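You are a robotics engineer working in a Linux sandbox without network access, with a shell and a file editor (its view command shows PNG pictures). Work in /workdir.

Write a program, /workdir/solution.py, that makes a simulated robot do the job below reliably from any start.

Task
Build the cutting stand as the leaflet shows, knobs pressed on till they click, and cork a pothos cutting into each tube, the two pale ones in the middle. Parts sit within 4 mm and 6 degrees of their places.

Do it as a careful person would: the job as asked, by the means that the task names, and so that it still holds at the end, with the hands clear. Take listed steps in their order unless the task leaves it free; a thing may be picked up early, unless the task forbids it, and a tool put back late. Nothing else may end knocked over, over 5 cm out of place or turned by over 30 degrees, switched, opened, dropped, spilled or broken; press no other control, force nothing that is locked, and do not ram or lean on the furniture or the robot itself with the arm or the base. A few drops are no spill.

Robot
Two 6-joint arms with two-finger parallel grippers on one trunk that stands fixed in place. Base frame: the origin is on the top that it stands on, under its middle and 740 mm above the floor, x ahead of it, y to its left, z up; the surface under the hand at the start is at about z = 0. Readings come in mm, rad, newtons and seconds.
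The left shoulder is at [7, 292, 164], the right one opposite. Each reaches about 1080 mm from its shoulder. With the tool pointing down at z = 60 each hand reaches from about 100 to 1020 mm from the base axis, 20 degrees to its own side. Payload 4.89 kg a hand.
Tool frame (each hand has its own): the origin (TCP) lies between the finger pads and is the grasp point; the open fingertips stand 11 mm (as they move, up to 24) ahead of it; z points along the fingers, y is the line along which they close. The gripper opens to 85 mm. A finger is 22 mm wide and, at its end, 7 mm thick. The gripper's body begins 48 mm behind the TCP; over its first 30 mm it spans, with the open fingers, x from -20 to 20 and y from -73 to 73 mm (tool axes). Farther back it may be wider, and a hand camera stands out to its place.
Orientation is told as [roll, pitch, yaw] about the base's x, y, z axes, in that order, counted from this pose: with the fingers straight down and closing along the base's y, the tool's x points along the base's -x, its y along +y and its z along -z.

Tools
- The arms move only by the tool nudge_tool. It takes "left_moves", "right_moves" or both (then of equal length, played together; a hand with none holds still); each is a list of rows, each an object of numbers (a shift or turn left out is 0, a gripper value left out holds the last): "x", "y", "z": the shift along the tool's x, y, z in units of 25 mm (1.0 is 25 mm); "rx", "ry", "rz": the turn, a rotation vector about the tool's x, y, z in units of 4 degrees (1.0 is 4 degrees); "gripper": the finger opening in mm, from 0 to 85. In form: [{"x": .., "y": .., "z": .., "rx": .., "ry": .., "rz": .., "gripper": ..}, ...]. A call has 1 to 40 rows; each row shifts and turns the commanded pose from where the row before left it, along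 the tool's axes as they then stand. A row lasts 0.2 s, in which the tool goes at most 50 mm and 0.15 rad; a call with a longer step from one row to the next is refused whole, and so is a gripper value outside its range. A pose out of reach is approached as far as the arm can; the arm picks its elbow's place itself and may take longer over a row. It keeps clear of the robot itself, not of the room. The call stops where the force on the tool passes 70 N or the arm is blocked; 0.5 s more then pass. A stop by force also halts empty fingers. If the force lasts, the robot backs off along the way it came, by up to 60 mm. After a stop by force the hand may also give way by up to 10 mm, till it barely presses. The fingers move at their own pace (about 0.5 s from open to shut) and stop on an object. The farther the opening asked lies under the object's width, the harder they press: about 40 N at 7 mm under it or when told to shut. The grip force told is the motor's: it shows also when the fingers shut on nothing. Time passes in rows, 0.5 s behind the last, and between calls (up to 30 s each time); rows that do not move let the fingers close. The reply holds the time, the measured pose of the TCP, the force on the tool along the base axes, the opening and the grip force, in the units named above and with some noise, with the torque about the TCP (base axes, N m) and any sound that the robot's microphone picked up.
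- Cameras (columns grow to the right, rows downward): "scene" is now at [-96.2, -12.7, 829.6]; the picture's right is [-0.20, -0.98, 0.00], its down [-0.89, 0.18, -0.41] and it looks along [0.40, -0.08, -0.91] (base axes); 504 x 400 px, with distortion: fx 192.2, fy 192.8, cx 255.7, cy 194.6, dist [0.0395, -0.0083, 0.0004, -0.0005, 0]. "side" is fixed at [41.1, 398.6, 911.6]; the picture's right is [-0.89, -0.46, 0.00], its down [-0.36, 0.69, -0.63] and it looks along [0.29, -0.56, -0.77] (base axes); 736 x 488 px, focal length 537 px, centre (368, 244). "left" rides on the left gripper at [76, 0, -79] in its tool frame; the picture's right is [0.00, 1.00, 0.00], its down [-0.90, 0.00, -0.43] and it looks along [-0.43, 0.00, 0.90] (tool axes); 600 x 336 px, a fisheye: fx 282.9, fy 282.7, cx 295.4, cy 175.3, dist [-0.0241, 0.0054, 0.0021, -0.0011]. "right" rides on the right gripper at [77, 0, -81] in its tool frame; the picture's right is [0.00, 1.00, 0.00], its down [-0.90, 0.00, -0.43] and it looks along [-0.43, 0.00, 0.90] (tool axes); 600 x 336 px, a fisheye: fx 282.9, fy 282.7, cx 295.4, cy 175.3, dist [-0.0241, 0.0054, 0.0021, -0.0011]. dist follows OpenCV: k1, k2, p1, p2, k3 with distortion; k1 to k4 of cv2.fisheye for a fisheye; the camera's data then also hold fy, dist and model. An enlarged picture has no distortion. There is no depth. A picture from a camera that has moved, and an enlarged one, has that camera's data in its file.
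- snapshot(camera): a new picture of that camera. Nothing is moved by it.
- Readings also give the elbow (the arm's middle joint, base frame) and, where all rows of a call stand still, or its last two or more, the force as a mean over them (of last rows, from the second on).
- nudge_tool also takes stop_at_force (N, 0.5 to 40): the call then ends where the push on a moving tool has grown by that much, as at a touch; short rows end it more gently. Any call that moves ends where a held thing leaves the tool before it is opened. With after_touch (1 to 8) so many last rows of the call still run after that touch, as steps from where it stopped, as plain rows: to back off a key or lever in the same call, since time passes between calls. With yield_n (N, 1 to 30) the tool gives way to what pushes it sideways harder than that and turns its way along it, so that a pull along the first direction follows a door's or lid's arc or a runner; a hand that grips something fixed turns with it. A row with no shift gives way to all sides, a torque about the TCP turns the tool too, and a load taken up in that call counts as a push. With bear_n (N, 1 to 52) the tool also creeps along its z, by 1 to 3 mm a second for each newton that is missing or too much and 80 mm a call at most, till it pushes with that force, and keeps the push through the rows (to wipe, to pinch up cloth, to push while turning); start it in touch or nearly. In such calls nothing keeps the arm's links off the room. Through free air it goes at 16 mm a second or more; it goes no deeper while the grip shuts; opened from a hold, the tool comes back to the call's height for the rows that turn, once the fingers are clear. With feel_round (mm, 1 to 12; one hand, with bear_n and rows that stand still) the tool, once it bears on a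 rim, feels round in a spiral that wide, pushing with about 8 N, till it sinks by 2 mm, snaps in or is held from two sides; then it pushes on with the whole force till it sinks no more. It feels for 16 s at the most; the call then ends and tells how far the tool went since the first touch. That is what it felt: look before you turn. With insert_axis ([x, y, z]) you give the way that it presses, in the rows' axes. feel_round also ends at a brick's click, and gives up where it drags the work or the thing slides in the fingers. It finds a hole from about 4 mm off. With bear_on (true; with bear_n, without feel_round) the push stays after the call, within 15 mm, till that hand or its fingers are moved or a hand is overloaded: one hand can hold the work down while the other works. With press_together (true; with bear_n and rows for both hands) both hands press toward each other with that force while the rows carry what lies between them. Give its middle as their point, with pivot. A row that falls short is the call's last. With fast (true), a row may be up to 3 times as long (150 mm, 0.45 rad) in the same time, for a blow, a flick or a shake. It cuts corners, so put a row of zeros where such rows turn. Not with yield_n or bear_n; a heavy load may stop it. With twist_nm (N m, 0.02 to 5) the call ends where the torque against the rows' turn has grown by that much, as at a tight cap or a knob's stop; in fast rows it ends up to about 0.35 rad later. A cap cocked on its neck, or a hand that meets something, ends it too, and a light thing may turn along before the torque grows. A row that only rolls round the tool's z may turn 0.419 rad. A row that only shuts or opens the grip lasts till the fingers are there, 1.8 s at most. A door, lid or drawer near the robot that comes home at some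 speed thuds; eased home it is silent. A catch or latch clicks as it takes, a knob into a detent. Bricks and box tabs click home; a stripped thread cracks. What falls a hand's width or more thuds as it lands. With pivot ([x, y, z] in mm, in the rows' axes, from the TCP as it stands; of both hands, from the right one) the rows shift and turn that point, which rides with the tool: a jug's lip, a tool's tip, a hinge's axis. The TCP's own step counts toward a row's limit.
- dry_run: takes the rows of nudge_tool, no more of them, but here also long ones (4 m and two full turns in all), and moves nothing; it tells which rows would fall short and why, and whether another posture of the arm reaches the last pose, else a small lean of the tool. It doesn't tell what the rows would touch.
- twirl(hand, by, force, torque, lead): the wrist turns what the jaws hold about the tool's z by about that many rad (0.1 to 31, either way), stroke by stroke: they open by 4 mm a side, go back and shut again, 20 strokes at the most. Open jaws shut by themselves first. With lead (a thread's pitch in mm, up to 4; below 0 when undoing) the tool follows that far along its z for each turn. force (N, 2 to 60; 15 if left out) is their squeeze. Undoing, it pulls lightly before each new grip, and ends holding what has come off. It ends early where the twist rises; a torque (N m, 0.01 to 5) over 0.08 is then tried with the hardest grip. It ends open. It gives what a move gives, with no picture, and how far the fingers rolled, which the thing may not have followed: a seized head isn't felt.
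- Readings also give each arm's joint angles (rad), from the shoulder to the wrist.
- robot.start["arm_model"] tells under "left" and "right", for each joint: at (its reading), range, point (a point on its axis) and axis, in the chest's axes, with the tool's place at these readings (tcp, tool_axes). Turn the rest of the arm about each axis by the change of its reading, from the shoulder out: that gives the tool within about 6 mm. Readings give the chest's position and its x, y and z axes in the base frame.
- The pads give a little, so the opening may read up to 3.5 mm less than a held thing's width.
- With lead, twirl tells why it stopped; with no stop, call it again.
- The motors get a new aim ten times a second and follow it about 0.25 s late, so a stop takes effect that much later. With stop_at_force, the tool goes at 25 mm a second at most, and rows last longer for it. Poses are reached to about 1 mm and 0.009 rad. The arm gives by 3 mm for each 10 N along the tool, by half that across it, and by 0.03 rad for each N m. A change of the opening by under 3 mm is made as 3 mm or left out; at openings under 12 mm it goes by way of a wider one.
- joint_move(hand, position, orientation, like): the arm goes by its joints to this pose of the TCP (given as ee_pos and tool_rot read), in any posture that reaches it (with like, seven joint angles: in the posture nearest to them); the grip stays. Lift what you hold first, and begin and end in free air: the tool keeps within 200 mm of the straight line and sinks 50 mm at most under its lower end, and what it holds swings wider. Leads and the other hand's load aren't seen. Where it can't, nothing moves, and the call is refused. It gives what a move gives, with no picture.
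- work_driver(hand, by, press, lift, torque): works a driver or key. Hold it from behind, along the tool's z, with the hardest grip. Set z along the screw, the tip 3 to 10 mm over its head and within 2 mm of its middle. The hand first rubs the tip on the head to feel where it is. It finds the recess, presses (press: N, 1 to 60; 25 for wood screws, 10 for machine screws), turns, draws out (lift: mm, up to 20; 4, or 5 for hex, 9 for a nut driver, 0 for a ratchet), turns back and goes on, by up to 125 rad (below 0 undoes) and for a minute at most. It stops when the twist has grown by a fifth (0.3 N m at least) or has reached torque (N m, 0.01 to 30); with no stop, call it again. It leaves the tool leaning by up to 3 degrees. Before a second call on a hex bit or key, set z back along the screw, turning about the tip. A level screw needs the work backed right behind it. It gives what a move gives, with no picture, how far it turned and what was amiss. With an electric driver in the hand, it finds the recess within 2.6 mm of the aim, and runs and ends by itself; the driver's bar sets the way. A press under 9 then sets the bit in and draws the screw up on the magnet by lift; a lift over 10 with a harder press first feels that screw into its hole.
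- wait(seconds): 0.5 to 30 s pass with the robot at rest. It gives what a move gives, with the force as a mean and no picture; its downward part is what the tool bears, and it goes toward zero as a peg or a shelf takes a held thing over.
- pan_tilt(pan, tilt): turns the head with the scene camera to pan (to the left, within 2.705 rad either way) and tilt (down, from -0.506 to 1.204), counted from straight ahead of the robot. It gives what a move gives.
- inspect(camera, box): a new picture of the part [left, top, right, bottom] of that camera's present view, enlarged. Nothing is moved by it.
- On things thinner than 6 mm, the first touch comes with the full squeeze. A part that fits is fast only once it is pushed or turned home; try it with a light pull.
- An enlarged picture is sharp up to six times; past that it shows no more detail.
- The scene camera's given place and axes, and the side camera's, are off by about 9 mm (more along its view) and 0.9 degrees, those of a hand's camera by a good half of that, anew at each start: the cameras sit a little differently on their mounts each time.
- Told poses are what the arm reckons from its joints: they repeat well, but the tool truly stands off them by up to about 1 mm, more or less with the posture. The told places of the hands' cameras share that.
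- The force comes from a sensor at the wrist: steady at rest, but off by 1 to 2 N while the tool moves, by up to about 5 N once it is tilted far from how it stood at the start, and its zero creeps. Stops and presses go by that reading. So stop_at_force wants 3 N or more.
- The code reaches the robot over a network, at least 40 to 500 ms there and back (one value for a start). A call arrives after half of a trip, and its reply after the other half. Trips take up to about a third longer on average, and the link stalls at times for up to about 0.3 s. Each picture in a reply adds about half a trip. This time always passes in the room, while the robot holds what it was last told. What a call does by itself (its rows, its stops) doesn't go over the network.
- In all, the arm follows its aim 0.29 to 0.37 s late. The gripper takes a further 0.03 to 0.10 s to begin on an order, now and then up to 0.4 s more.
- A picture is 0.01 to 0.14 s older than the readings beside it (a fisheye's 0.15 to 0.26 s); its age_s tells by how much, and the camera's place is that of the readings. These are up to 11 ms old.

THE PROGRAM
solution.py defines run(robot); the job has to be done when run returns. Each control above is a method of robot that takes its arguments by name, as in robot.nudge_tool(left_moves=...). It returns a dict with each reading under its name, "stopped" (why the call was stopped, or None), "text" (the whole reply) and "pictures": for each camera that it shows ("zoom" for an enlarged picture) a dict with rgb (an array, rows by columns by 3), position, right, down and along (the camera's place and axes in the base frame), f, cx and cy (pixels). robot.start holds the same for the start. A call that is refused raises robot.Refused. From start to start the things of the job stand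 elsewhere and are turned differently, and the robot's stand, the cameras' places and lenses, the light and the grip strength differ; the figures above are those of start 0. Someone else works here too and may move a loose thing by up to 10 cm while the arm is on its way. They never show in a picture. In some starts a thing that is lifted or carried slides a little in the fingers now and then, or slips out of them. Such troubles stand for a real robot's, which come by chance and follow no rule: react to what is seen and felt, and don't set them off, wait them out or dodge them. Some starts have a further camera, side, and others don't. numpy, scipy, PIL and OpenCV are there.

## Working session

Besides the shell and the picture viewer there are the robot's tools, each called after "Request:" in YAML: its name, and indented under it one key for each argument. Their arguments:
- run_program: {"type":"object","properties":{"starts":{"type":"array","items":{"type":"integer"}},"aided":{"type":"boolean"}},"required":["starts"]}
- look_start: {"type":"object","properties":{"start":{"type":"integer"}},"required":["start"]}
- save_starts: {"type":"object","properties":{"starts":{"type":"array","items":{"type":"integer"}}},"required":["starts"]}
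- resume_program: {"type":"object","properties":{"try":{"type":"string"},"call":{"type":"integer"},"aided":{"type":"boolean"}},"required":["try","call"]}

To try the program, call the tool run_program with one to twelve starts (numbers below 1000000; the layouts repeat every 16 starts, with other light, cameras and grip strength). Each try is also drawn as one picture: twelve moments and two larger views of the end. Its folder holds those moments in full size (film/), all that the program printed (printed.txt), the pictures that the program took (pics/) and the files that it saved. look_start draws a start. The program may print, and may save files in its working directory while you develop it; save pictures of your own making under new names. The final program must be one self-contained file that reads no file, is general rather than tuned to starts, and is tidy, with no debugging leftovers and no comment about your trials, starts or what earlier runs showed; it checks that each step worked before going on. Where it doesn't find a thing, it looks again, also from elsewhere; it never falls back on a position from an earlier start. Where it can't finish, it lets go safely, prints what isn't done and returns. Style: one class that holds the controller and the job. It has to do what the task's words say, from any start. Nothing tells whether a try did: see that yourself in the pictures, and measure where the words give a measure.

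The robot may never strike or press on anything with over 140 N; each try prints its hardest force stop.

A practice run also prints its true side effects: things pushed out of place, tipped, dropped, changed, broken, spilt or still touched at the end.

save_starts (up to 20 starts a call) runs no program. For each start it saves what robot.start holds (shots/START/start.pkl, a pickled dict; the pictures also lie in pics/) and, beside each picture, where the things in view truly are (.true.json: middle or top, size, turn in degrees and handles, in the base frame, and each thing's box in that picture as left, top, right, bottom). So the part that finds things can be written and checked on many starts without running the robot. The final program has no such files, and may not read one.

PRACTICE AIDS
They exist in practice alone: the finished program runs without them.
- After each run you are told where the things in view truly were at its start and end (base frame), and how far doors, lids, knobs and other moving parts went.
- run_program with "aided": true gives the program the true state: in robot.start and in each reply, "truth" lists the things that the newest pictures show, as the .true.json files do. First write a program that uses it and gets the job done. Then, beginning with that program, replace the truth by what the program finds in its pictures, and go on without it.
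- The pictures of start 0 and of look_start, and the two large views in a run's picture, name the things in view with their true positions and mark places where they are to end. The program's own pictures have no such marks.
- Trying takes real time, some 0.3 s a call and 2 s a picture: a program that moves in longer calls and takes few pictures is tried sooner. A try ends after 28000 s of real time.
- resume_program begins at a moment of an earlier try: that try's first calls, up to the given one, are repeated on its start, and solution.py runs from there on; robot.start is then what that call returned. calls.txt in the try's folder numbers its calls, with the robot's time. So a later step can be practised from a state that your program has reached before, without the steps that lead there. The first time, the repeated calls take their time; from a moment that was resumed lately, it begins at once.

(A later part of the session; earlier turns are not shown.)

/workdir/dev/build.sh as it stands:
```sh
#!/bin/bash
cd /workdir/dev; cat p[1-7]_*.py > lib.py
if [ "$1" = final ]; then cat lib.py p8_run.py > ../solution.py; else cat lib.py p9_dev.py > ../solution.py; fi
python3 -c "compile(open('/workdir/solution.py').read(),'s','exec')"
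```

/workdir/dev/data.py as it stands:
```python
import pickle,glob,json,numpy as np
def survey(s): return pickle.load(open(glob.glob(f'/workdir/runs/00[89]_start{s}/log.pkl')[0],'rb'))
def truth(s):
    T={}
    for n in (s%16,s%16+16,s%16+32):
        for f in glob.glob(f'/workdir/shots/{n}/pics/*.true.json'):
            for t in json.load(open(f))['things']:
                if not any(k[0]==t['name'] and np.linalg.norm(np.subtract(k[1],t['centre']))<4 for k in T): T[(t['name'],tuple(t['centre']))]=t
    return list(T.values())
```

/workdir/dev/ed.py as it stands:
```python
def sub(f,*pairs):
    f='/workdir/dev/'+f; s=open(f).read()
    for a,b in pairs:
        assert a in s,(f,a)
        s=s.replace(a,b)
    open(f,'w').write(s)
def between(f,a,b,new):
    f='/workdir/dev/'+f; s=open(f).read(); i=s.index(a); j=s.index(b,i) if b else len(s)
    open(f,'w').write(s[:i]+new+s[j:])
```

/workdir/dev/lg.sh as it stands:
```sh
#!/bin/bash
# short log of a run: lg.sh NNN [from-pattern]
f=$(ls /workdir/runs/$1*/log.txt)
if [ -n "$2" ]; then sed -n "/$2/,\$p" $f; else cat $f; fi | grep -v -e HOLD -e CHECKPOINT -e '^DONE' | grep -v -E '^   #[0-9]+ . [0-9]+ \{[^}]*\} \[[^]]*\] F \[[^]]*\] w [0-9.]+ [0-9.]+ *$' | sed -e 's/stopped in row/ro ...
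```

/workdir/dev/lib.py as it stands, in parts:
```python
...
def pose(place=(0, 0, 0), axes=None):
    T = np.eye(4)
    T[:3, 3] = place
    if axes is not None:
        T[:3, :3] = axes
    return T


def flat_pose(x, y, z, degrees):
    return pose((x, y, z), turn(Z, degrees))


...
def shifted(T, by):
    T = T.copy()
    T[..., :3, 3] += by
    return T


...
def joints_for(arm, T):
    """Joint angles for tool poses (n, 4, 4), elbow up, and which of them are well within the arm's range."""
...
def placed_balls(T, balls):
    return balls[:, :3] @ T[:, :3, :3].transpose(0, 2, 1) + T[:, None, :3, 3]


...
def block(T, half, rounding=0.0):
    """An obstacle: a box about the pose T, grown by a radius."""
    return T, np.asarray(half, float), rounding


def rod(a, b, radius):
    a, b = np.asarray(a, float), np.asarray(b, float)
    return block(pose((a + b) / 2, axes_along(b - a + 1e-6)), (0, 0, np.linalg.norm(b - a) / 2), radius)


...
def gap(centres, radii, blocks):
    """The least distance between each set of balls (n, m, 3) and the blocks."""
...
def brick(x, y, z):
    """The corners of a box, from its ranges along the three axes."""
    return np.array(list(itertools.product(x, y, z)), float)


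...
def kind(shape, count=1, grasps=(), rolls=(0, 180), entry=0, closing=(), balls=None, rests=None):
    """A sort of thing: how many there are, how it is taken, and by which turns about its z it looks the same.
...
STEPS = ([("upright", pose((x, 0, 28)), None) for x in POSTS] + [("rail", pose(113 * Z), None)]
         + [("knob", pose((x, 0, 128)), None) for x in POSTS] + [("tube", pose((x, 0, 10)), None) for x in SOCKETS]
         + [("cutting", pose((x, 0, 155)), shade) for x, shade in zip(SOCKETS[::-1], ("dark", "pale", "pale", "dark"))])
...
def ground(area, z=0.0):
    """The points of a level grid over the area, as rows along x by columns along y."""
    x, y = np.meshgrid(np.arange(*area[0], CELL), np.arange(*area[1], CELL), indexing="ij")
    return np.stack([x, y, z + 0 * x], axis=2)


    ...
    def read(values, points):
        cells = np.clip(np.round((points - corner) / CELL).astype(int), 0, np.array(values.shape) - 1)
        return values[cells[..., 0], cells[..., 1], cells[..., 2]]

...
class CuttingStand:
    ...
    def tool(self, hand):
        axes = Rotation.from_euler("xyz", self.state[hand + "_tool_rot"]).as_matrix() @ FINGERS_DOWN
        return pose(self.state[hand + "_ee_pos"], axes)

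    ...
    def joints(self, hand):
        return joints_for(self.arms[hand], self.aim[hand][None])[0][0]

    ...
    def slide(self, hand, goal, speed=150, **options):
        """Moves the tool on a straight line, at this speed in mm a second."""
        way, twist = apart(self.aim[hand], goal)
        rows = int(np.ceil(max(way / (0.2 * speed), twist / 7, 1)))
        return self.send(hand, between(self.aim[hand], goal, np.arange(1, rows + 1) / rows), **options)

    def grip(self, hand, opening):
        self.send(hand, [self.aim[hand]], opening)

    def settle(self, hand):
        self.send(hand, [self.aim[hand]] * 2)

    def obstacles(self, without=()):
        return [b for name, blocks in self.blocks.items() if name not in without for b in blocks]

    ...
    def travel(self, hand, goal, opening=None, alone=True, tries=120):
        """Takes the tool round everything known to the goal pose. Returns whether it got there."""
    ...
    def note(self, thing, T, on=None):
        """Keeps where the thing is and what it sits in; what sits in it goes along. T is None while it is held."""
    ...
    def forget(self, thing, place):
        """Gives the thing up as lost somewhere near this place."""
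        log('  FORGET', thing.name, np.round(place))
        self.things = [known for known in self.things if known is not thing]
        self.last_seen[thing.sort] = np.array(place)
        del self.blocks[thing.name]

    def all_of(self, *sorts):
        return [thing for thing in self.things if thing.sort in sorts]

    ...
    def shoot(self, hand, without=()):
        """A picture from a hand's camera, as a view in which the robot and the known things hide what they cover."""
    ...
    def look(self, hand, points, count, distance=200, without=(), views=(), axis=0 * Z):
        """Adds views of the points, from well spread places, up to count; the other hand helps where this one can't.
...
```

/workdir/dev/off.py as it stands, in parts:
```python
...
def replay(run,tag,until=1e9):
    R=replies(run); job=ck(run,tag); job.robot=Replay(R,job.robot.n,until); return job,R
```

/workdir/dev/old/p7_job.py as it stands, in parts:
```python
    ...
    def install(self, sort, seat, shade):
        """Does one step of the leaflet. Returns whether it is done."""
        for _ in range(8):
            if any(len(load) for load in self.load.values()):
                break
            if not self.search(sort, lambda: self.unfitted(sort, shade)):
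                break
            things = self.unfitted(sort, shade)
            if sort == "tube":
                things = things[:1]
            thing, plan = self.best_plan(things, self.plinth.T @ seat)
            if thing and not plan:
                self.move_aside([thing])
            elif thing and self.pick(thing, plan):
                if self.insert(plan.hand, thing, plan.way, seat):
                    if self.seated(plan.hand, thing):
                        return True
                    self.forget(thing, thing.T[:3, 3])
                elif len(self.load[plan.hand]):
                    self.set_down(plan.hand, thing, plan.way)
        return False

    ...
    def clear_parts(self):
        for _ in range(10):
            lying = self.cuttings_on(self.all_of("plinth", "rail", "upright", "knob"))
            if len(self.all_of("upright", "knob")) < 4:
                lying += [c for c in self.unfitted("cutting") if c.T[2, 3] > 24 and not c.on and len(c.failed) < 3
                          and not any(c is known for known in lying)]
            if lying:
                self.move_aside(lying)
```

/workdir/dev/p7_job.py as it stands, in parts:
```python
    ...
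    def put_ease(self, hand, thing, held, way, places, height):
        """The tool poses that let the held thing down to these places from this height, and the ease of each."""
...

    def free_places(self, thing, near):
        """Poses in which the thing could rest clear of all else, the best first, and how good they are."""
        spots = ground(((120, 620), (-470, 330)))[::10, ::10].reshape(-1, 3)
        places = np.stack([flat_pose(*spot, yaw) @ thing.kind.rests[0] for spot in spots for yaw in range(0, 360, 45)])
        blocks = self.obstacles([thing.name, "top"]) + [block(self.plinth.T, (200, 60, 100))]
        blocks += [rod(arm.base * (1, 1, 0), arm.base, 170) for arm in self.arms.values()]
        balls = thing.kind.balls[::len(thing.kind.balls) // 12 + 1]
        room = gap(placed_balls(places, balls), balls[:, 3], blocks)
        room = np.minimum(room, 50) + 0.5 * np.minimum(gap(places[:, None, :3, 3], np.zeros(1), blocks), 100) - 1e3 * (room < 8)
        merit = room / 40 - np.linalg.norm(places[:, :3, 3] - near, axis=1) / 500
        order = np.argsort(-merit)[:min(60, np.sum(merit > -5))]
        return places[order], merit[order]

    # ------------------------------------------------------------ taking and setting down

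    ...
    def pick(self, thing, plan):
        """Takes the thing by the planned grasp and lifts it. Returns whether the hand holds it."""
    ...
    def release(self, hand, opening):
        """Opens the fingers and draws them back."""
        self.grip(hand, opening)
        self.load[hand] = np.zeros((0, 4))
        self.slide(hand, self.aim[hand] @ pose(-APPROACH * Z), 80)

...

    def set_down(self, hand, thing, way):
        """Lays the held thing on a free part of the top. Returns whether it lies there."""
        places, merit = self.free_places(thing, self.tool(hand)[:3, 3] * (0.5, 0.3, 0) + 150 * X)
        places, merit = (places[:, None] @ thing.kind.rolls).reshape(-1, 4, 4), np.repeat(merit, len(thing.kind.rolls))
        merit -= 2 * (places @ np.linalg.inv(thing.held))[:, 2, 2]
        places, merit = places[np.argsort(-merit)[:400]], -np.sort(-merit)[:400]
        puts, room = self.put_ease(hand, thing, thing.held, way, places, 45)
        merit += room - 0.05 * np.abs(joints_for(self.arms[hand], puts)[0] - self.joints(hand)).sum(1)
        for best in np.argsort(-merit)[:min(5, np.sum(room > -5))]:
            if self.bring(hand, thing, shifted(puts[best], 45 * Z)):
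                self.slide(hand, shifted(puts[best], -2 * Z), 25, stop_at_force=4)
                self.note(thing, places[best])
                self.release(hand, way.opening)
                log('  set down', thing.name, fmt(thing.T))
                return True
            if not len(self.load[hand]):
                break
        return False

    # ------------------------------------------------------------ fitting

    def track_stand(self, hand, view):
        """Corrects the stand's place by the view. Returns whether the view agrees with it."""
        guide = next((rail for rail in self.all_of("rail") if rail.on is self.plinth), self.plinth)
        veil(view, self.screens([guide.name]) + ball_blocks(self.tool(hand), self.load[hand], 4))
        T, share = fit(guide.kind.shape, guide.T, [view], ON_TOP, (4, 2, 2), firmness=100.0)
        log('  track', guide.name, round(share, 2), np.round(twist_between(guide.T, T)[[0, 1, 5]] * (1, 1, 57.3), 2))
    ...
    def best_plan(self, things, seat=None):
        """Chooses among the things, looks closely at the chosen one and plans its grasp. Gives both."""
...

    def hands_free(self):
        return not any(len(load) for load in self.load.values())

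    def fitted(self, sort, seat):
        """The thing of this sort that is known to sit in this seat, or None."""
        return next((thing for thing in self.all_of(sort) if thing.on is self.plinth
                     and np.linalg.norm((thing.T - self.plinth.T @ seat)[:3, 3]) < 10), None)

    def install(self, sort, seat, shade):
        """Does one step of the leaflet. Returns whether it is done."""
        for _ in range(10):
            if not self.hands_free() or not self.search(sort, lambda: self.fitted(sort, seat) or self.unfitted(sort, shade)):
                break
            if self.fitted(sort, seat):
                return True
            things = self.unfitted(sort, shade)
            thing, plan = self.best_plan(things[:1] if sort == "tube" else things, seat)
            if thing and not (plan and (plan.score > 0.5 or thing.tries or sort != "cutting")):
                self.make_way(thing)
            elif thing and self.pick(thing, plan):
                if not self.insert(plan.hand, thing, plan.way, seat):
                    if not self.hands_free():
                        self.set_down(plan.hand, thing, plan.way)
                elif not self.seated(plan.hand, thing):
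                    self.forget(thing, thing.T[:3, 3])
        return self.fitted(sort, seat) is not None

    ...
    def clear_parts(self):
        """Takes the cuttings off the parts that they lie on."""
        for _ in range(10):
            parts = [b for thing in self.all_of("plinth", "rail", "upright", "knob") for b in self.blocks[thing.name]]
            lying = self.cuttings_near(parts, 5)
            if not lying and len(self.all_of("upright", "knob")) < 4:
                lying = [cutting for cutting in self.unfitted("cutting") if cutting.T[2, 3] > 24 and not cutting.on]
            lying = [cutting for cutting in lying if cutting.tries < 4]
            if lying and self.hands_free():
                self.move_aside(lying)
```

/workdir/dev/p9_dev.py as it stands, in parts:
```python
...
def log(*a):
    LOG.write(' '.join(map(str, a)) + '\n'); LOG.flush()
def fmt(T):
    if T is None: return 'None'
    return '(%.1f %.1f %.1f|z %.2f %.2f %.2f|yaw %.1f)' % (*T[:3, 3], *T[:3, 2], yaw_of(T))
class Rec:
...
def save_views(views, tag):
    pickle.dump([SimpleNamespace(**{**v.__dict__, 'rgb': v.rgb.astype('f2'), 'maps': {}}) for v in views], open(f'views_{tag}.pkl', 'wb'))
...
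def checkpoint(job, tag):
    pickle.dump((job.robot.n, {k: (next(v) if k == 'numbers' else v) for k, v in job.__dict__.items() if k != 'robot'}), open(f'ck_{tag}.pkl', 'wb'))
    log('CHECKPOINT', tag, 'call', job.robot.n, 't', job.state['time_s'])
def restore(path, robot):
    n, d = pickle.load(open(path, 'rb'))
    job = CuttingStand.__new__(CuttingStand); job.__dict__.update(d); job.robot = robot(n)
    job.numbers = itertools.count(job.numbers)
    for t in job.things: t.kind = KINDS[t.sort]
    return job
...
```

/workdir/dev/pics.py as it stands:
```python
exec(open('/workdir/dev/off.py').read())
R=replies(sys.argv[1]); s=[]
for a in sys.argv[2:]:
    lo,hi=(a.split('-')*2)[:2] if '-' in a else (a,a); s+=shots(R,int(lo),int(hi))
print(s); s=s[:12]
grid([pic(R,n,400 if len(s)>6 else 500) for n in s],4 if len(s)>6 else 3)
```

```bash
cd /workdir && cat > /tmp/e.py <<'EOF'
exec(open('/workdir/dev/ed.py').read())
between('p7_job.py','    def free_places(','    # ------------------------------------------------------------ taking','''    def free_spots(self, thing, near):
        """Level poses on the top at which the thing could rest clear of all else, the best first, and how good they are."""
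        spots = ground(((120, 620), (-470, 330)))[::10, ::10].reshape(-1, 3)
        spots = np.stack([flat_pose(*spot, yaw) for spot in spots for yaw in range(0, 360, 45)])
        blocks = self.obstacles([thing.name, "top"]) + [block(self.plinth.T, (200, 60, 100))]
        blocks += [rod(arm.base * (1, 1, 0), arm.base, 170) for arm in self.arms.values()]
        balls, places = thing.kind.balls[::len(thing.kind.balls) // 12 + 1], spots @ thing.kind.rests[0]
        room = gap(placed_balls(places, balls), balls[:, 3], blocks)
        room = np.minimum(room, 50) + 0.5 * np.minimum(gap(places[:, None, :3, 3], np.zeros(1), blocks), 100) - 1e3 * (room < 8)
        merit = room / 40 - np.linalg.norm(places[:, :3, 3] - near, axis=1) / 500
        order = np.argsort(-merit)[:min(200, np.sum(merit > -5))]
        return spots[order], merit[order]

''')
between('p7_job.py','    def set_down(','    # ------------------------------------------------------------ fitting','''    def set_down(self, hand, thing, way):
        """Lays the held thing on a free part of the top; failing that, on what lies below it."""
        spots, merit = self.free_spots(thing, self.tool(hand)[:3, 3] * (0.5, 0.3, 0) + 150 * X)
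        grasp = np.linalg.inv(thing.held)
        lies = sorted((rest @ roll for rest in thing.kind.rests for roll in thing.kind.rolls), key=lambda T: (T @ grasp)[2, 2])
        lies = np.stack([shifted(T, above * Z) for T in lies[:3] for above in (0, 8, 22)])
        places = (spots[:, None] @ lies).reshape(-1, 4, 4)
        puts, room = self.put_ease(hand, thing, thing.held, way, places, 45)
        merit = np.repeat(merit, len(lies)) + room - 2 * puts[:, 2, 2] - places[:, 2, 3] / 10
        merit -= 0.05 * np.abs(joints_for(self.arms[hand], puts)[0] - self.joints(hand)).sum(1)
        for best in np.argsort(-merit)[:min(20, np.sum(room > -5)):4]:
            if len(self.load[hand]) and self.bring(hand, thing, shifted(puts[best], 45 * Z)):
                self.slide(hand, shifted(puts[best], -2 * Z), 25, stop_at_force=4)
                self.note(thing, places[best])
                self.release(hand, way.opening)
                log('  set down', thing.name, fmt(thing.T))
        if len(self.load[hand]):
            self.let_go(hand, way.opening)
            self.forget(thing, self.tool(hand)[:3, 3] * (1, 1, 0))

    def let_go(self, hand, opening):
        """Lowers what the hand holds till it touches, and opens the fingers."""
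        self.slide(hand, shifted(self.aim[hand], -self.aim[hand][2, 3] * Z), 25, stop_at_force=4)
        self.release(hand, opening)

''')
between('p7_job.py','    def hands_free(','    def fitted(','')
sub('p7_job.py',('if not self.hands_free() or not self.search','if not self.search'),
('''                    if not self.hands_free():
                        self.set_down''','''                    if len(self.load[plan.hand]):
                        self.set_down'''),('if lying and self.hands_free():','if lying:'))
EOF
python3 /tmp/e.py && dev/build.sh && cat > /tmp/a.py <<'EOF'
exec(open('/workdir/dev/off.py').read())
job,R=replay('026','stock')
th=[t for t in job.things if t.name=='cutting 13']
thing,plan=job.best_plan(th); print(job.pick(thing,plan))
t=time.time()
def bring(hand,thing,goal): print(fmt(goal),fmt(goal@thing.held),time.time()-t); return False
job.bring=bring
try: job.set_down(plan.hand,thing,plan.way)
except End: pass
EOF
python3 /tmp/a.py 2>&1 | cut -c1-300
```

```text
  examine cutting 13 (110.9 19.3 36.4|z -0.83 0.50 -0.25|yaw 148.5) 0.84 [0.9 0.4]
  discover knob [(0.31, '(82.6 20.0 12.0|z 0.83 0.56 0.00|yaw 34.3)')]
  reach cutting 13 right w 27 49 tilt 135 (110.1 19.8 45.9|z -0.43 0.26 -0.86|yaw -31.2) score 0.23 [13. 21.  3.]
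  in place 0.9
  HOLD0 cutting 13 75 [-0.7068, 0.0, -0.7074, 6.3539, -0.0, -1.0, 0.0, -0.0, -0.7074, 0.0, 0.7068, 8.5367]
True
(452.0 -408.0 80.3|z -0.56 -0.56 -0.62|yaw 45.0) (450.0 -410.0 70.0|z -0.70 -0.70 0.12|yaw 45.0) 0.2288830280303955
(482.0 -408.0 80.3|z -0.56 -0.56 -0.62|yaw 45.0) (480.0 -410.0 70.0|z -0.70 -0.70 0.12|yaw 45.0) 0.22891521453857422
(597.2 -380.0 80.3|z 0.79 -0.00 -0.62|yaw -180.0) (600.0 -380.0 70.0|z 0.99 -0.00 0.12|yaw 180.0) 0.22893118858337402
(540.0 -437.2 80.3|z -0.00 -0.79 -0.62|yaw 90.0) (540.0 -440.0 70.0|z -0.00 -0.99 0.12|yaw 90.0) 0.2289447784423828
(422.0 -468.0 80.3|z -0.56 -0.56 -0.62|yaw 45.0) (420.0 -470.0 70.0|z -0.70 -0.70 0.12|yaw 45.0) 0.2289581298828125
```

Request:
run_program:
  starts: [4]
  aided: true

```text
start 4: the program ran to its end; ended at 1025 s after 453 calls; force stops 0; side effects: none; picture: runs/027_start4/film.png
truly, at the start (base frame, mm): stand plinth middle [346.0, 52.0, 14.0], turned -94.0 degrees; wooden upright middle [457.0, 191.0, 9.0], turned 96.0 degrees; wooden upright middle [471.0, -41.0, 9.0], turned -92.0 degrees; tube rail middle [229.0, 9.0, 8.0], turned -89.0 degrees; glass tube middle [266.0, 348.0, 79.0], turned 88.0 degrees; glass tube middle [322.0, 347.0, 79.0], turned 88.0 degrees; glass tube middle [378.0, 345.0, 79.0], turned 88.0 degrees; glass tube middle [434.0, 343.0, 79.0], turned 88.0 degrees; dark pothos cutting middle [153.0, -123.0, 14.0], turned -133.0 degrees; pale pothos cutting middle [114.0, 23.0, 33.0], turned 48.0 degrees; pale pothos cutting middle [626.0, -215.0, 12.0], turned -6.0 degrees; dark pothos cutting middle [357.0, -277.0, 21.0], turned -151.0 degrees; brass knob middle [91.0, 25.0, 12.0], turned 49.0 degrees; brass knob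 middle [88.0, 195.0, 12.0], turned 147.0 degrees; cutting holder middle [353.0, -242.0, 51.0], turned -90.0 degrees; tube holder middle [350.0, 346.0, 21.0], turned -92.0 degrees
truly, at the end (base frame, mm): stand plinth middle [346.0, 52.0, 14.0], turned -94.0 degrees; wooden upright middle [356.0, 206.0, 76.0], turned 87.0 degrees; wooden upright middle [336.0, -103.0, 76.0], turned -93.0 degrees; tube rail middle [347.0, 52.0, 121.0], turned -94.0 degrees; glass tube middle [352.0, 151.0, 83.0], turned 41.0 degrees; glass tube middle [348.0, 85.0, 83.0], turned 27.0 degrees; glass tube middle [344.0, 20.0, 83.0], turned 42.0 degrees; glass tube middle [340.0, -46.0, 83.0], turned 26.0 degrees; dark pothos cutting middle [352.0, 152.0, 159.0], turned 96.0 degrees; pale pothos cutting middle [350.0, 90.0, 154.0], turned 72.0 degrees; pale pothos cutting middle [345.0, 25.0, 154.0], turned 72.0 degrees; dark pothos cutting middle [341.0, -47.0, 159.0], turned -133.0 degrees; brass knob middle [356.0, 206.0, 140.0], turned 75.0 degrees; brass knob middle [336.0, -103.0, 140.0], turned 130.0 degrees
```

```bash
cd /workdir && W=200 dev/lg.sh 027 'ASIDE'; tail -1 runs/027*/log.txt
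```

```text
ASIDE cutting 13 True
  reach cutting 13 right w 27 36.0 tilt 135 (113.1 23.5 44.1|z -0.64 -0.02 -0.77|yaw -54.2) score 0.3 [13. 21.  3.]
  in place 0.96
  set down cutting 13 (450.0 -410.0 25.0|z -0.70 -0.70 0.12|yaw 45.0)
STEP 0 upright None
  examine upright 8 (473.9 5.3 9.0|z -0.04 -1.00 0.00|yaw -92.5) 0.98 [0.2 0. ]
  reach upright 8 right w 36 45.0 tilt 60 (470.5 -71.6 28.1|z 0.02 0.50 -0.87|yaw 87.5) score 2.44 [ 0.  0. 60.]
  in place 0.99
  track plinth 6 0.94 [-0.03  0.01 -0.11]
   #86 r 14 {'stop_at_force': 8} [337.7, -84.4, 106.2] F [-0.7, 2.1, 4.0] w 35.9 31.0 row 13 (right hand): FORCE
  left to go 0.7
  seated upright 8 1 0.87 [-0.4 -0.1 -0.2 -0.2  0.   0.1]
STEP 1 upright None
  examine upright 9 (462.5 144.1 9.0|z -0.10 0.99 0.00|yaw 95.9) 0.97 [0.2 0.3]
  reach upright 9 left w 36 58 tilt 72 (455.1 215.9 28.0|z 0.03 -0.31 -0.95|yaw -84.1) score 2.33 [ 0.  0. 60.]
  in place 0.93
  no put
   #102 l 10 {'stop_at_force': 4} [301.3, -402.1, 28.5] F [0.9, -1.1, 1.5] w 35.9 30.6 row 10 (left hand): FORCE
  set down upright 9 (300.0 -470.0 9.0|z 0.00 1.00 0.00|yaw 90.0)
  examine upright 9 (302.0 -473.3 9.0|z 0.01 1.00 0.00|yaw 89.7) 0.96 [3.8 0.3]
  reach upright 9 left w 36 58 tilt 60 (302.4 -410.2 28.1|z -0.00 -0.50 -0.87|yaw -90.3) score 3.61 [ 0.  0. 60.]
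  in place 0.99
  track plinth 6 0.9 [-0.03  0.01  0.08]
   #118 l 14 {'stop_at_force': 8} [356.6, 186.7, 107.9] F [0.8, -1.7, 1.8] w 35.9 30.7 row 5 (left hand): FORCE
  left to go 16.1
   #119 l 2 {'bear_n': 10, 'feel_round': 5, 'insert_axis': [0.8649245379528778, -0.0025094991753392693, 0.5018956525622527]} [354.9, 188.0, 91.4] F [0.1, -1.9, 1.8] w 35.9 30.3 the left tool went sinc
   #120 l 4 {'stop_at_force': 8} [354.9, 187.8, 91.3] F [0.4, -1.4, 2.0] w 35.9 30.7 row 3 (left hand): FORCE
  left to go -0.5
  seated upright 9 1 0.78 [ 0.4  1.  -0.4 -1.4  0.3 -0. ]
STEP 2 rail None
  examine rail 7 (230.0 8.3 0.0|z 0.00 0.00 1.00|yaw 90.7) 1.0 [0.7 0. ]
  reach rail 7 right w 46 68 tilt 0 (230.0 8.3 24.3|z 0.00 0.00 -1.00|yaw -89.3) score 3.82 [ 0.  0. 60.]
  in place 0.9
   #134 r 5 {} [229.5, 8.3, 75.0] F [-0.6, 1.0, 0.1] w 37.4 0.0 row 5 (right hand): the held thing left the tool; 
  FORGET rail 7 [229.   8.   0.]
  search rail [231.   6.  18.]
  discover rail [(1.0, '(226.8 7.9 0.0|z 0.00 0.00 1.00|yaw 91.6)')]
  examine rail 20 (227.0 8.1 0.0|z 0.00 0.00 1.00|yaw 91.6) 1.0 [0.3 0. ]
  reach rail 20 left w 46 68 tilt 0 (227.0 8.1 24.3|z 0.00 0.00 -1.00|yaw -88.4) score 3.87 [ 0.  0. 60.]
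  in place 0.97
  track plinth 6 -1.0 [0. 0. 0.]
   #156 l 19 {'stop_at_force': 8} [346.7, 51.8, 138.1] F [-0.1, -0.7, 0.5] w 46.0 31.2 row 19 (left hand): FORCE
  left to go 0.1
  seated rail 20 1 0.89 [ 0.9  0.   0.4 -0.2  0.3 -0. ]
STEP 3 knob None
  examine knob 10 (88.6 195.1 0.0|z 0.00 0.00 1.00|yaw -0.0) 0.68 [0.9 0. ]
  reach knob 10 left w 24 46 tilt 20 (93.4 196.4 32.6|z -0.33 -0.09 -0.94|yaw 15.0) score 3.78 [ 0.  0. 60.]
  in place 0.67
  track rail 20 0.91 [0.16 0.16 0.1 ]
   #173 l 11 {'stop_at_force': 8} [342.1, -103.8, 162.0] F [-0.7, -0.7, 1.6] w 23.0 30.5 row 10 (left hand): FORCE
  left to go 1.5
   #177 l 8 {'stop_at_force': 4} [338.4, -103.2, 175.4] F [0.1, -0.6, 1.3] w 12.5 0.2 row 8 (left hand): FORCE
  touch -0.9
   #178 l 11 {'stop_at_force': 40} [338.8, -103.6, 174.1] F [0.8, -1.4, 3.9] w 12.5 0.1 heard: snap / row 11 (left hand): FORCE
   #180 l 4 {'stop_at_force': 4} [337.1, -102.9, 174.1] F [0.1, -0.5, 0.7] w 12.5 0.1 row 4 (left hand): FORCE
  pressed -2.2
STEP 4 knob None
  examine knob 16 (97.1 11.8 12.0|z -0.34 0.94 0.00|yaw 109.8) 0.48 [2.1 0.8]
  examine cutting 12 (157.4 -127.6 13.0|z -0.64 0.77 0.08|yaw -49.7) 0.92 [1.  0.6]
ASIDE cutting 12 True
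  reach cutting 12 left w 27 49 tilt 78 (151.2 -120.2 26.9|z 0.08 -0.10 -0.99|yaw -50.2) score 2.0 [ 0.  0. 60.]
  in place 0.99
  set down cutting 12 (180.0 -50.0 17.0|z -0.00 -0.99 0.12|yaw 90.0)
  examine knob 16 (96.9 10.6 12.0|z -0.33 0.95 0.00|yaw 109.0) 0.44 [1.2 0.8]
  FORGET knob 16 [97. 12. 12.]
  discover knob [(0.83, '(92.0 24.9 0.0|z 0.00 0.00 1.00|yaw 0.1)')]
  examine knob 23 (92.1 24.8 0.0|z 0.00 0.00 1.00|yaw 0.1) 0.83 [0.2 0. ]
  reach knob 23 left w 24 46 tilt 40 (102.3 27.6 31.6|z -0.62 -0.17 -0.77|yaw 15.1) score 3.43 [ 0.  0. 60.]
  in place 0.71
  track rail 20 0.96 [ 0.37 -0.04 -0.19]
   #225 l 11 {'stop_at_force': 8} [363.8, 213.2, 160.2] F [-0.2, 0.4, -0.8] w 24.2 30.3 heard: snap / row 10 (left hand): FORCE
  left to go 0.7
   #229 l 8 {'stop_at_force': 4} [357.2, 206.4, 173.7] F [-0.2, -0.8, 1.6] w 12.9 0.3 row 8 (left hand): FORCE
  touch -2.6
   #230 l 10 {'stop_at_force': 40} [358.4, 206.5, 173.8] F [0.5, -0.5, 4.5] w 12.9 0.0 row 10 (left hand): FORCE
   #232 l 4 {'stop_at_force': 4} [355.9, 206.4, 173.9] F [0.7, -0.6, 0.8] w 12.9 0.2 row 4 (left hand): FORCE
  pressed -2.4
STEP 5 tube None
  follow rack 1 (350.9 345.0 0.0|z 0.00 0.00 1.00|yaw 178.2) 0.87 [0.9 0.1]
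  reach tube 2 left w 25 47 tilt 0 (434.9 342.4 157.0|z 0.00 0.00 -1.00|yaw -1.8) score 4.0 [ 0.  0. 60.]
  in place 0.94
  track rail 20 0.78 [0.26 0.06 0.11]
   #247 l 26 {'stop_at_force': 8} [341.0, -46.6, 160.5] F [0.9, -0.8, 0.2] w 25.0 19.2 row 26 (left hand): FORCE
  left to go -0.2
   #251 l 8 {'stop_at_force': 4} [341.4, -47.7, 179.7] F [0.4, -0.5, 0.4] w 13.3 0.1 row 8 (left hand): FORCE
  touch 0.4
STEP 6 tube None
  follow rack 1 (351.0 345.3 0.0|z 0.00 0.00 1.00|yaw 178.3) 0.87 [0.3 0.1]
  reach tube 3 left w 25 47 tilt 0 (379.0 344.5 157.0|z 0.00 0.00 -1.00|yaw 133.3) score 4.0 [ 0.  0. 60.]
  in place 0.85
  track rail 20 0.9 [ 0.09  0.08 -0.02]
   #266 l 26 {'stop_at_force': 8} [343.8, 18.4, 160.7] F [0.2, -0.6, 0.1] w 24.2 19.1 row 26 (left hand): FORCE
  left to go -0.2
   #270 l 8 {'stop_at_force': 4} [345.1, 18.7, 179.7] F [0.5, -1.0, 0.3] w 12.9 0.0 row 8 (left hand): FORCE
  touch 0.4
STEP 7 tube None
  follow rack 1 (350.8 345.2 0.0|z 0.00 0.00 1.00|yaw 178.1) 0.88 [0.2 0.2]
  reach tube 4 left w 25 47 tilt 0 (322.9 346.2 157.0|z 0.00 0.00 -1.00|yaw -1.9) score 4.0 [ 0.  0. 60.]
  in place 0.96
  track rail 20 0.8 [0.14 0.03 0.05]
   #285 l 26 {'stop_at_force': 8} [349.7, 85.9, 161.5] F [0.6, -1.0, -1.1] w 24.2 17.2 row 26 (left hand): FORCE
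  left to go 0.2
   #289 l 8 {'stop_at_force': 4} [349.8, 84.8, 179.5] F [0.4, -0.7, 0.6] w 12.9 0.0 row 8 (left hand): FORCE
  touch 0.2
STEP 8 tube None
  follow rack 1 (351.0 346.1 0.0|z 0.00 0.00 1.00|yaw 178.2) 0.84 [0.9 0.2]
  reach tube 5 left w 25 47 tilt 0 (267.0 348.7 157.0|z 0.00 0.00 -1.00|yaw -1.8) score 4.0 [ 0.  0. 60.]
  in place 0.96
  track rail 20 0.81 [ 0.06  0.03 -0.02]
   #304 l 26 {'stop_at_force': 8} [351.8, 152.3, 160.8] F [0.1, -0.7, -0.2] w 25.0 19.1 row 26 (left hand): FORCE
  left to go -0.5
   #308 l 8 {'stop_at_force': 4} [353.4, 149.7, 179.7] F [0.4, -0.7, 1.1] w 13.3 0.1 row 8 (left hand): FORCE
  touch 0.4
STEP 9 cutting dark
  examine cutting 12 (188.0 -50.9 13.8|z 0.09 -0.99 0.12|yaw 89.4) 0.92 [8.6 5.4]
  reach cutting 12 left w 27 49 tilt 68 (189.0 -62.2 27.7|z -0.02 0.26 -0.97|yaw 95.5) score 3.99 [ 0.  0. 60.]
  in place 1.0
  track rail 20 -1.0 [0. 0. 0.]
  see hold 3 0.29 [ 0.2 -0.6  1.5  0.1 -0.2 -0.2] [(0.29, 0), (0.21, 3), (0.23, 2), (0.18, 10), (0.08, 24), (0.03, 38), (0.0, 38)]
   #334 l 19 {'stop_at_force': 4} [340.9, 152.7, 172.6] F [2.7, -1.1, -1.9] w 24.6 3.1 row 19 (left hand): FORCE
  left to go 5.8
    corked 0.63 1.0 1.0
  seated cutting 12 1 0.86 [0.8 0.6 0.5 0.  0.  0. ]
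STEP 10 cutting pale
  examine cutting 13 (447.1 -409.0 14.5|z -0.79 -0.59 0.16|yaw 43.6) 0.88 [10.9  8.7]
  reach cutting 13 right w 27 49 tilt 78 (437.7 -411.0 31.1|z 0.20 -0.17 -0.97|yaw 39.5) score 2.97 [ 0.  0. 60.]
  in place 0.98
  track rail 20 -1.0 [0. 0. 0.]
  see hold 3 0.5 [ 3.  -0.3 -0.  -0.7 -2.4  2. ] [(0.41, 1), (0.5, 3), (0.4, 3), (0.2, 21), (0.29, 25), (0.09, 38), (0.26, 37)]
   #364 r 19 {'stop_at_force': 4} [358.2, 73.3, 170.5] F [-0.9, 1.2, 1.1] w 24.6 2.5 row 19 (right hand): FORCE
  left to go -0.7
    corked 0.85 0.25 1.0
  seated cutting 13 1 0.47 [-1.4 -0.5 -1.2  0.   0.   0. ]
    corked 0.6 1.0 1.0
  seated cutting 13 3 0.85 [-1.3 -0.5 -0.3  0.   0.   0. ]
STEP 11 cutting pale
  examine cutting 11 (620.6 -215.8 13.2|z 0.12 0.99 0.11|yaw -97.4) 0.92 [0.6 1.2]
  reach cutting 11 right w 27 49 tilt 78 (621.7 -206.6 27.3|z -0.01 -0.10 -1.00|yaw -96.7) score 3.06 [ 0.  0. 60.]
  in place 0.98
  track rail 20 0.6 [ 0.02 -0.05 -0.06]
  see hold 3 0.56 [-0.3  0.1  0.1 -0.1  1.2  0.6] [(0.56, 1), (0.49, 6), (0.54, 4), (0.1, 24), (0.31, 24), (0.04, 38), (0.32, 38)]
   #396 r 19 {'stop_at_force': 4} [357.2, 10.5, 169.8] F [-1.1, 1.9, 1.7] w 24.2 2.2 row 19 (right hand): FORCE
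  left to go 4.8
    corked 0.36 0.33 0.45
  seated cutting 11 1 0.19 [ 0.7 -0.8  4.   0.   0.   0. ]
    corked 0.46 0.96 1.0
  seated cutting 11 3 0.77 [-0.8 -0.1  0.4  0.   0.   0. ]
STEP 12 cutting dark
  examine cutting 14 (359.1 -282.0 20.5|z -0.45 0.88 0.12|yaw -62.7) 0.83 [0.5 0.4]
ASIDE cutting 14 True
  reach cutting 14 right w 27 49 tilt 110 (355.3 -283.0 35.1|z 0.01 0.51 -0.86|yaw -57.3) score -0.89 [-29. -90.   3.]
  in place 0.97
  set down cutting 14 (120.0 -140.0 17.0|z -0.99 0.00 0.12|yaw -0.0)
  examine cutting 14 (119.4 -137.6 14.0|z -0.99 0.05 0.10|yaw 0.3) 0.88 [3.9 3. ]
  reach cutting 14 right w 27 49 tilt 55 (103.7 -136.8 28.6|z 0.49 -0.02 -0.87|yaw -2.6) score 3.36 [ 0.  0. 60.]
  in place 1.0
  track rail 20 0.62 [-0.24 -0.   -0.12]
  see hold 3 0.42 [ 0.3 -0.3  1.8 -0.2  0.9  0.4] [(0.32, 1), (0.33, 2), (0.42, 1), (0.34, 4), (0.32, 4), (0.03, 38), (0.14, 38)]
   #449 r 19 {'stop_at_force': 4} [340.5, -61.1, 177.3] F [-0.9, 1.6, 0.3] w 24.6 2.4 row 19 (right hand): FORCE
  left to go 4.2
    corked 0.6 0.96 1.0
  seated cutting 14 1 0.83 [ 0.4  0.  -0.   0.   0.   0. ]
real 868
real 868
```

View /workdir/runs/027_start4/film.png

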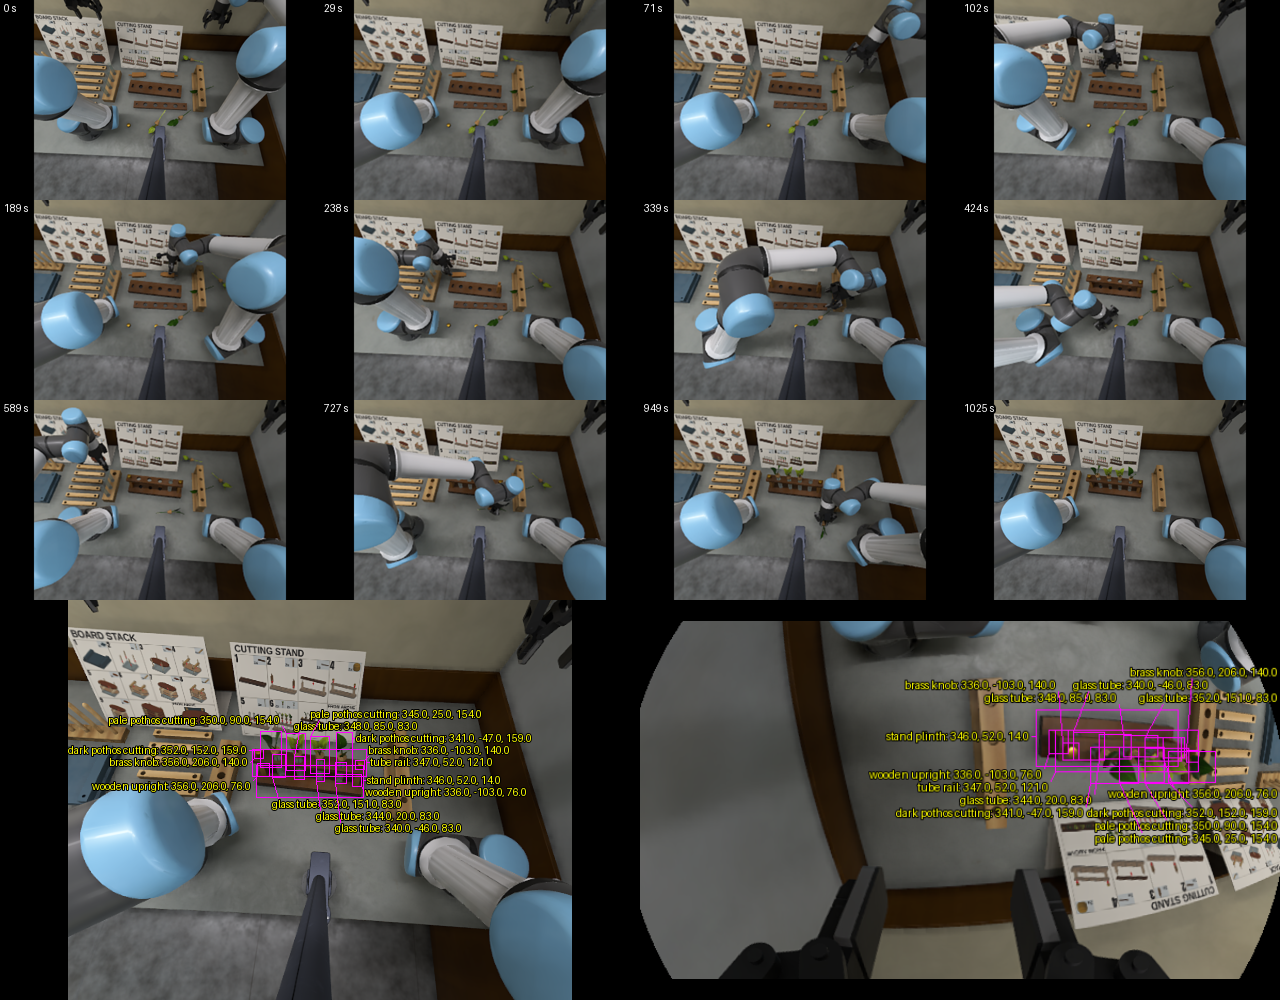

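```bash
cd /workdir; grep -n "HOLD.* tube" runs/027*/log.txt | cut -c1-40; python3 dev/pics.py 027 233-246
```

```text
169:  HOLD0 tube 2 242 [-1.0, -0.0, 0.00
170:  HOLD tube 2 245 [-1.0, -0.0, 0.002
186:  HOLD0 tube 3 261 [0.7071, -0.7071,
187:  HOLD tube 3 264 [0.7071, -0.7071, 
203:  HOLD0 tube 4 280 [-1.0, 0.0, -0.00
204:  HOLD tube 4 283 [-1.0, 0.0, -0.002
220:  HOLD0 tube 5 299 [-1.0, -0.0, -0.0
221:  HOLD tube 5 302 [-1.0, -0.0, -0.00
[235, 237, 239, 242, 245]
```

View /workdir/v/a.png

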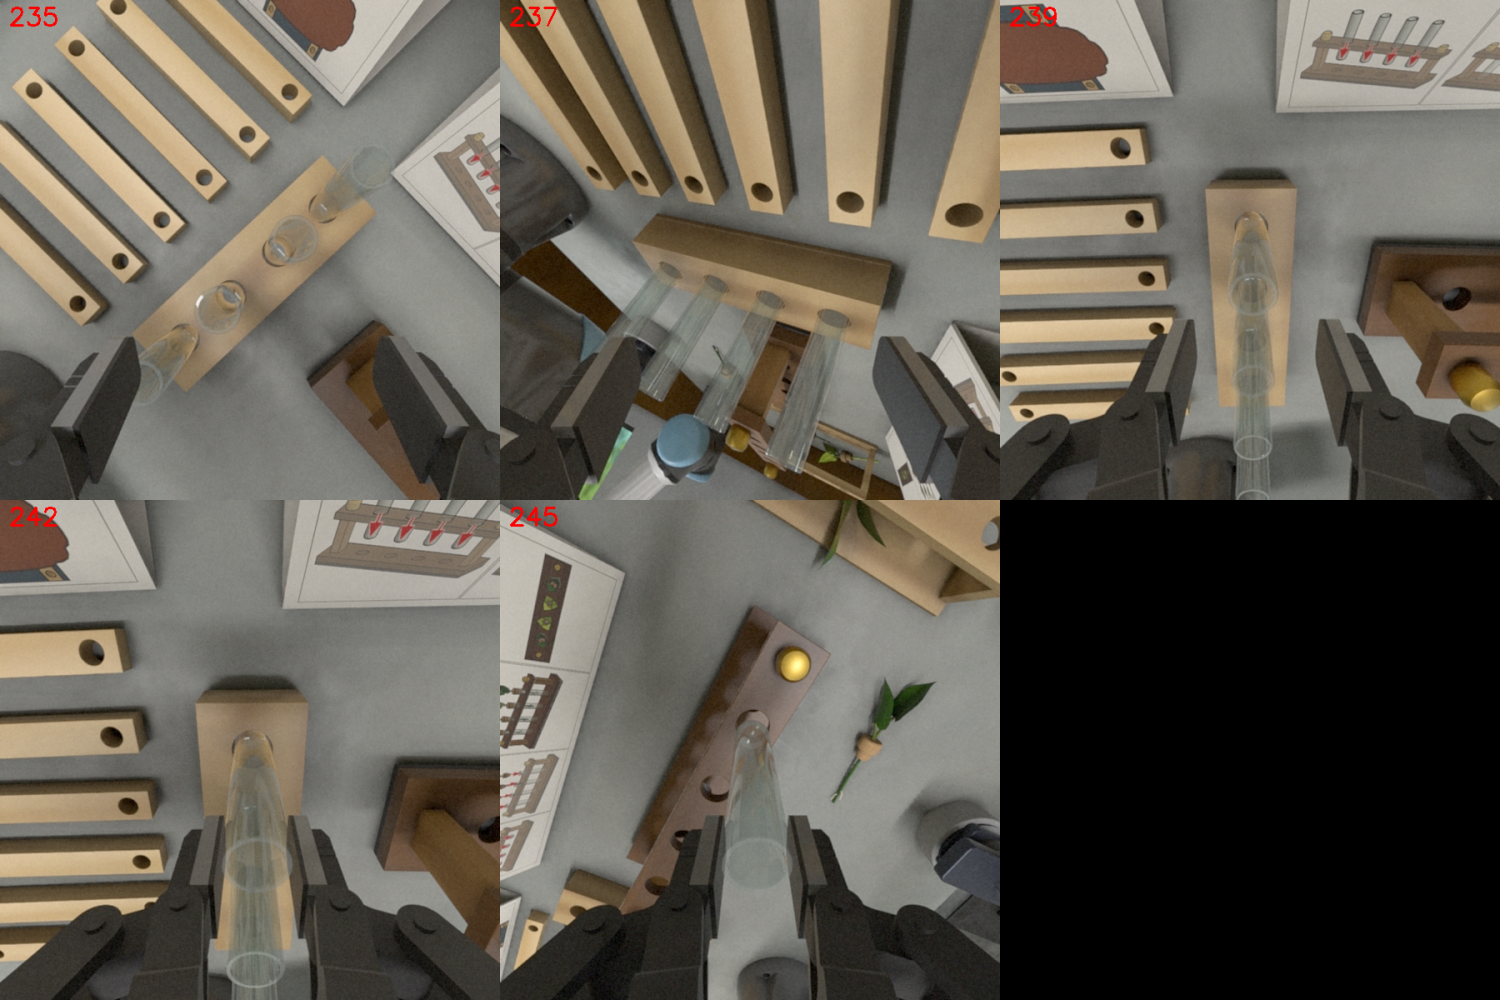

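```bash
cd /workdir && grep CHECKPOINT runs/027*/log.txt; cat > dev/script.py <<'EOF'
job=restore('/workdir/runs/027_start4/ck_s4.pkl',lambda n:Rec(robot,n))
tubes=job.all_of('tube')
def tr(): log([ (t['centre'],t['yaw'],t['tilt']) for t in job.state.get('truth',[]) if 'glass' in t['name']])
seat=STEPS[5][1]
for k,(dx,dy,dz) in enumerate([(0,-150,150),(-120,-300,120),(0,-25,90),(0,0,45)]):
    th=tubes[k]
    plan=job.plan(th,seat,['left'])
    if k==3: plan.lift=[45*Z]
    log(job.pick(th,plan))
    if k<3: log(job.travel('left',shifted(plan.take,np.array([dx,dy,dz]))))
    job.grip('left',47); job.load['left']=np.zeros((0,4)); log(job.state['text'][-300:].replace('\n',' ')); job.settle('left'); job.settle('left')
    job.slide('left',shifted(job.aim['left'],60*Z))
    job.shoot('left'); job.settle('left')
    job.forget(th,plan.take[:3,3])
job.blocks['unseen']=[block(pose((330,100,0)),(400,570,70))]
V=[]
for p in ((380,230,18),(230,120,18),(300,340,30),(150,-20,18)):
    pts=np.array(p)+brick((-50,50),(-50,50),[0])
    V+=job.look('left',pts,3,300)
save_views(V,'tubes'); checkpoint(job,'tubes')
EOF
```

```text
CHECKPOINT stock call 49 t 101.9
CHECKPOINT clear call 72 t 183.4
CHECKPOINT s0 call 89 t 218.0
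CHECKPOINT s1 call 123 t 293.8
CHECKPOINT s2 call 159 t 375.2
CHECKPOINT s3 call 181 t 416.6
CHECKPOINT s4 call 233 t 528.7
CHECKPOINT s5 call 252 t 571.7
CHECKPOINT s6 call 271 t 612.8
CHECKPOINT s7 call 290 t 654.1
CHECKPOINT s8 call 309 t 692.0
CHECKPOINT s9 call 337 t 751.5
CHECKPOINT s10 call 371 t 840.9
CHECKPOINT s11 call 403 t 908.6
CHECKPOINT s12 call 452 t 1018.9
```

Request:
resume_program:
  try: "027_start4"
  call: 233
  aided: true

```text
start 4: the program ran to its end; ended at 647 s after 75 calls; force stops 0; side effects: none; picture: runs/028_start4/film.png
truly, at the start (base frame, mm): stand plinth middle [346.0, 52.0, 14.0], turned -94.0 degrees; wooden upright middle [457.0, 191.0, 9.0], turned 96.0 degrees; wooden upright middle [471.0, -41.0, 9.0], turned -92.0 degrees; tube rail middle [229.0, 9.0, 8.0], turned -89.0 degrees; glass tube middle [266.0, 348.0, 79.0], turned 88.0 degrees; glass tube middle [322.0, 347.0, 79.0], turned 88.0 degrees; glass tube middle [378.0, 345.0, 79.0], turned 88.0 degrees; glass tube middle [434.0, 343.0, 79.0], turned 88.0 degrees; dark pothos cutting middle [153.0, -123.0, 14.0], turned -133.0 degrees; pale pothos cutting middle [114.0, 23.0, 33.0], turned 48.0 degrees; pale pothos cutting middle [626.0, -215.0, 12.0], turned -6.0 degrees; dark pothos cutting middle [357.0, -277.0, 21.0], turned -151.0 degrees; brass knob middle [91.0, 25.0, 12.0], turned 49.0 degrees; brass knob middle [88.0, 195.0, 12.0], turned 147.0 degrees; cutting holder middle [353.0, -242.0, 51.0], turned -90.0 degrees; tube holder middle [350.0, 346.0, 21.0], turned -92.0 degrees
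truly, at the end (base frame, mm): stand plinth middle [346.0, 52.0, 14.0], turned -94.0 degrees; wooden upright middle [356.0, 206.0, 76.0], turned 87.0 degrees; wooden upright middle [336.0, -103.0, 76.0], turned -93.0 degrees; tube rail middle [347.0, 51.0, 121.0], turned -94.0 degrees; glass tube middle [273.0, 357.0, 79.0], turned 86.0 degrees; glass tube middle [336.0, 274.0, 99.0], turned 86.0 degrees; glass tube middle [143.0, -52.0, 13.0], turned 7.0 degrees; glass tube middle [434.0, 194.0, 73.0], turned 88.0 degrees; dark pothos cutting middle [112.0, -60.0, 14.0], turned 6.0 degrees; pale pothos cutting middle [445.0, -405.0, 9.0], turned 133.0 degrees; pale pothos cutting middle [626.0, -215.0, 12.0], turned -6.0 degrees; dark pothos cutting middle [357.0, -277.0, 21.0], turned -151.0 degrees; brass knob middle [356.0, 206.0, 140.0], turned 75.0 degrees; brass knob middle [336.0, -103.0, 140.0], turned 130.0 degrees; tube holder middle [353.0, 349.0, 21.0], turned -93.0 degrees; cutting holder middle [353.0, -242.0, 51.0], turned -90.0 degrees
```

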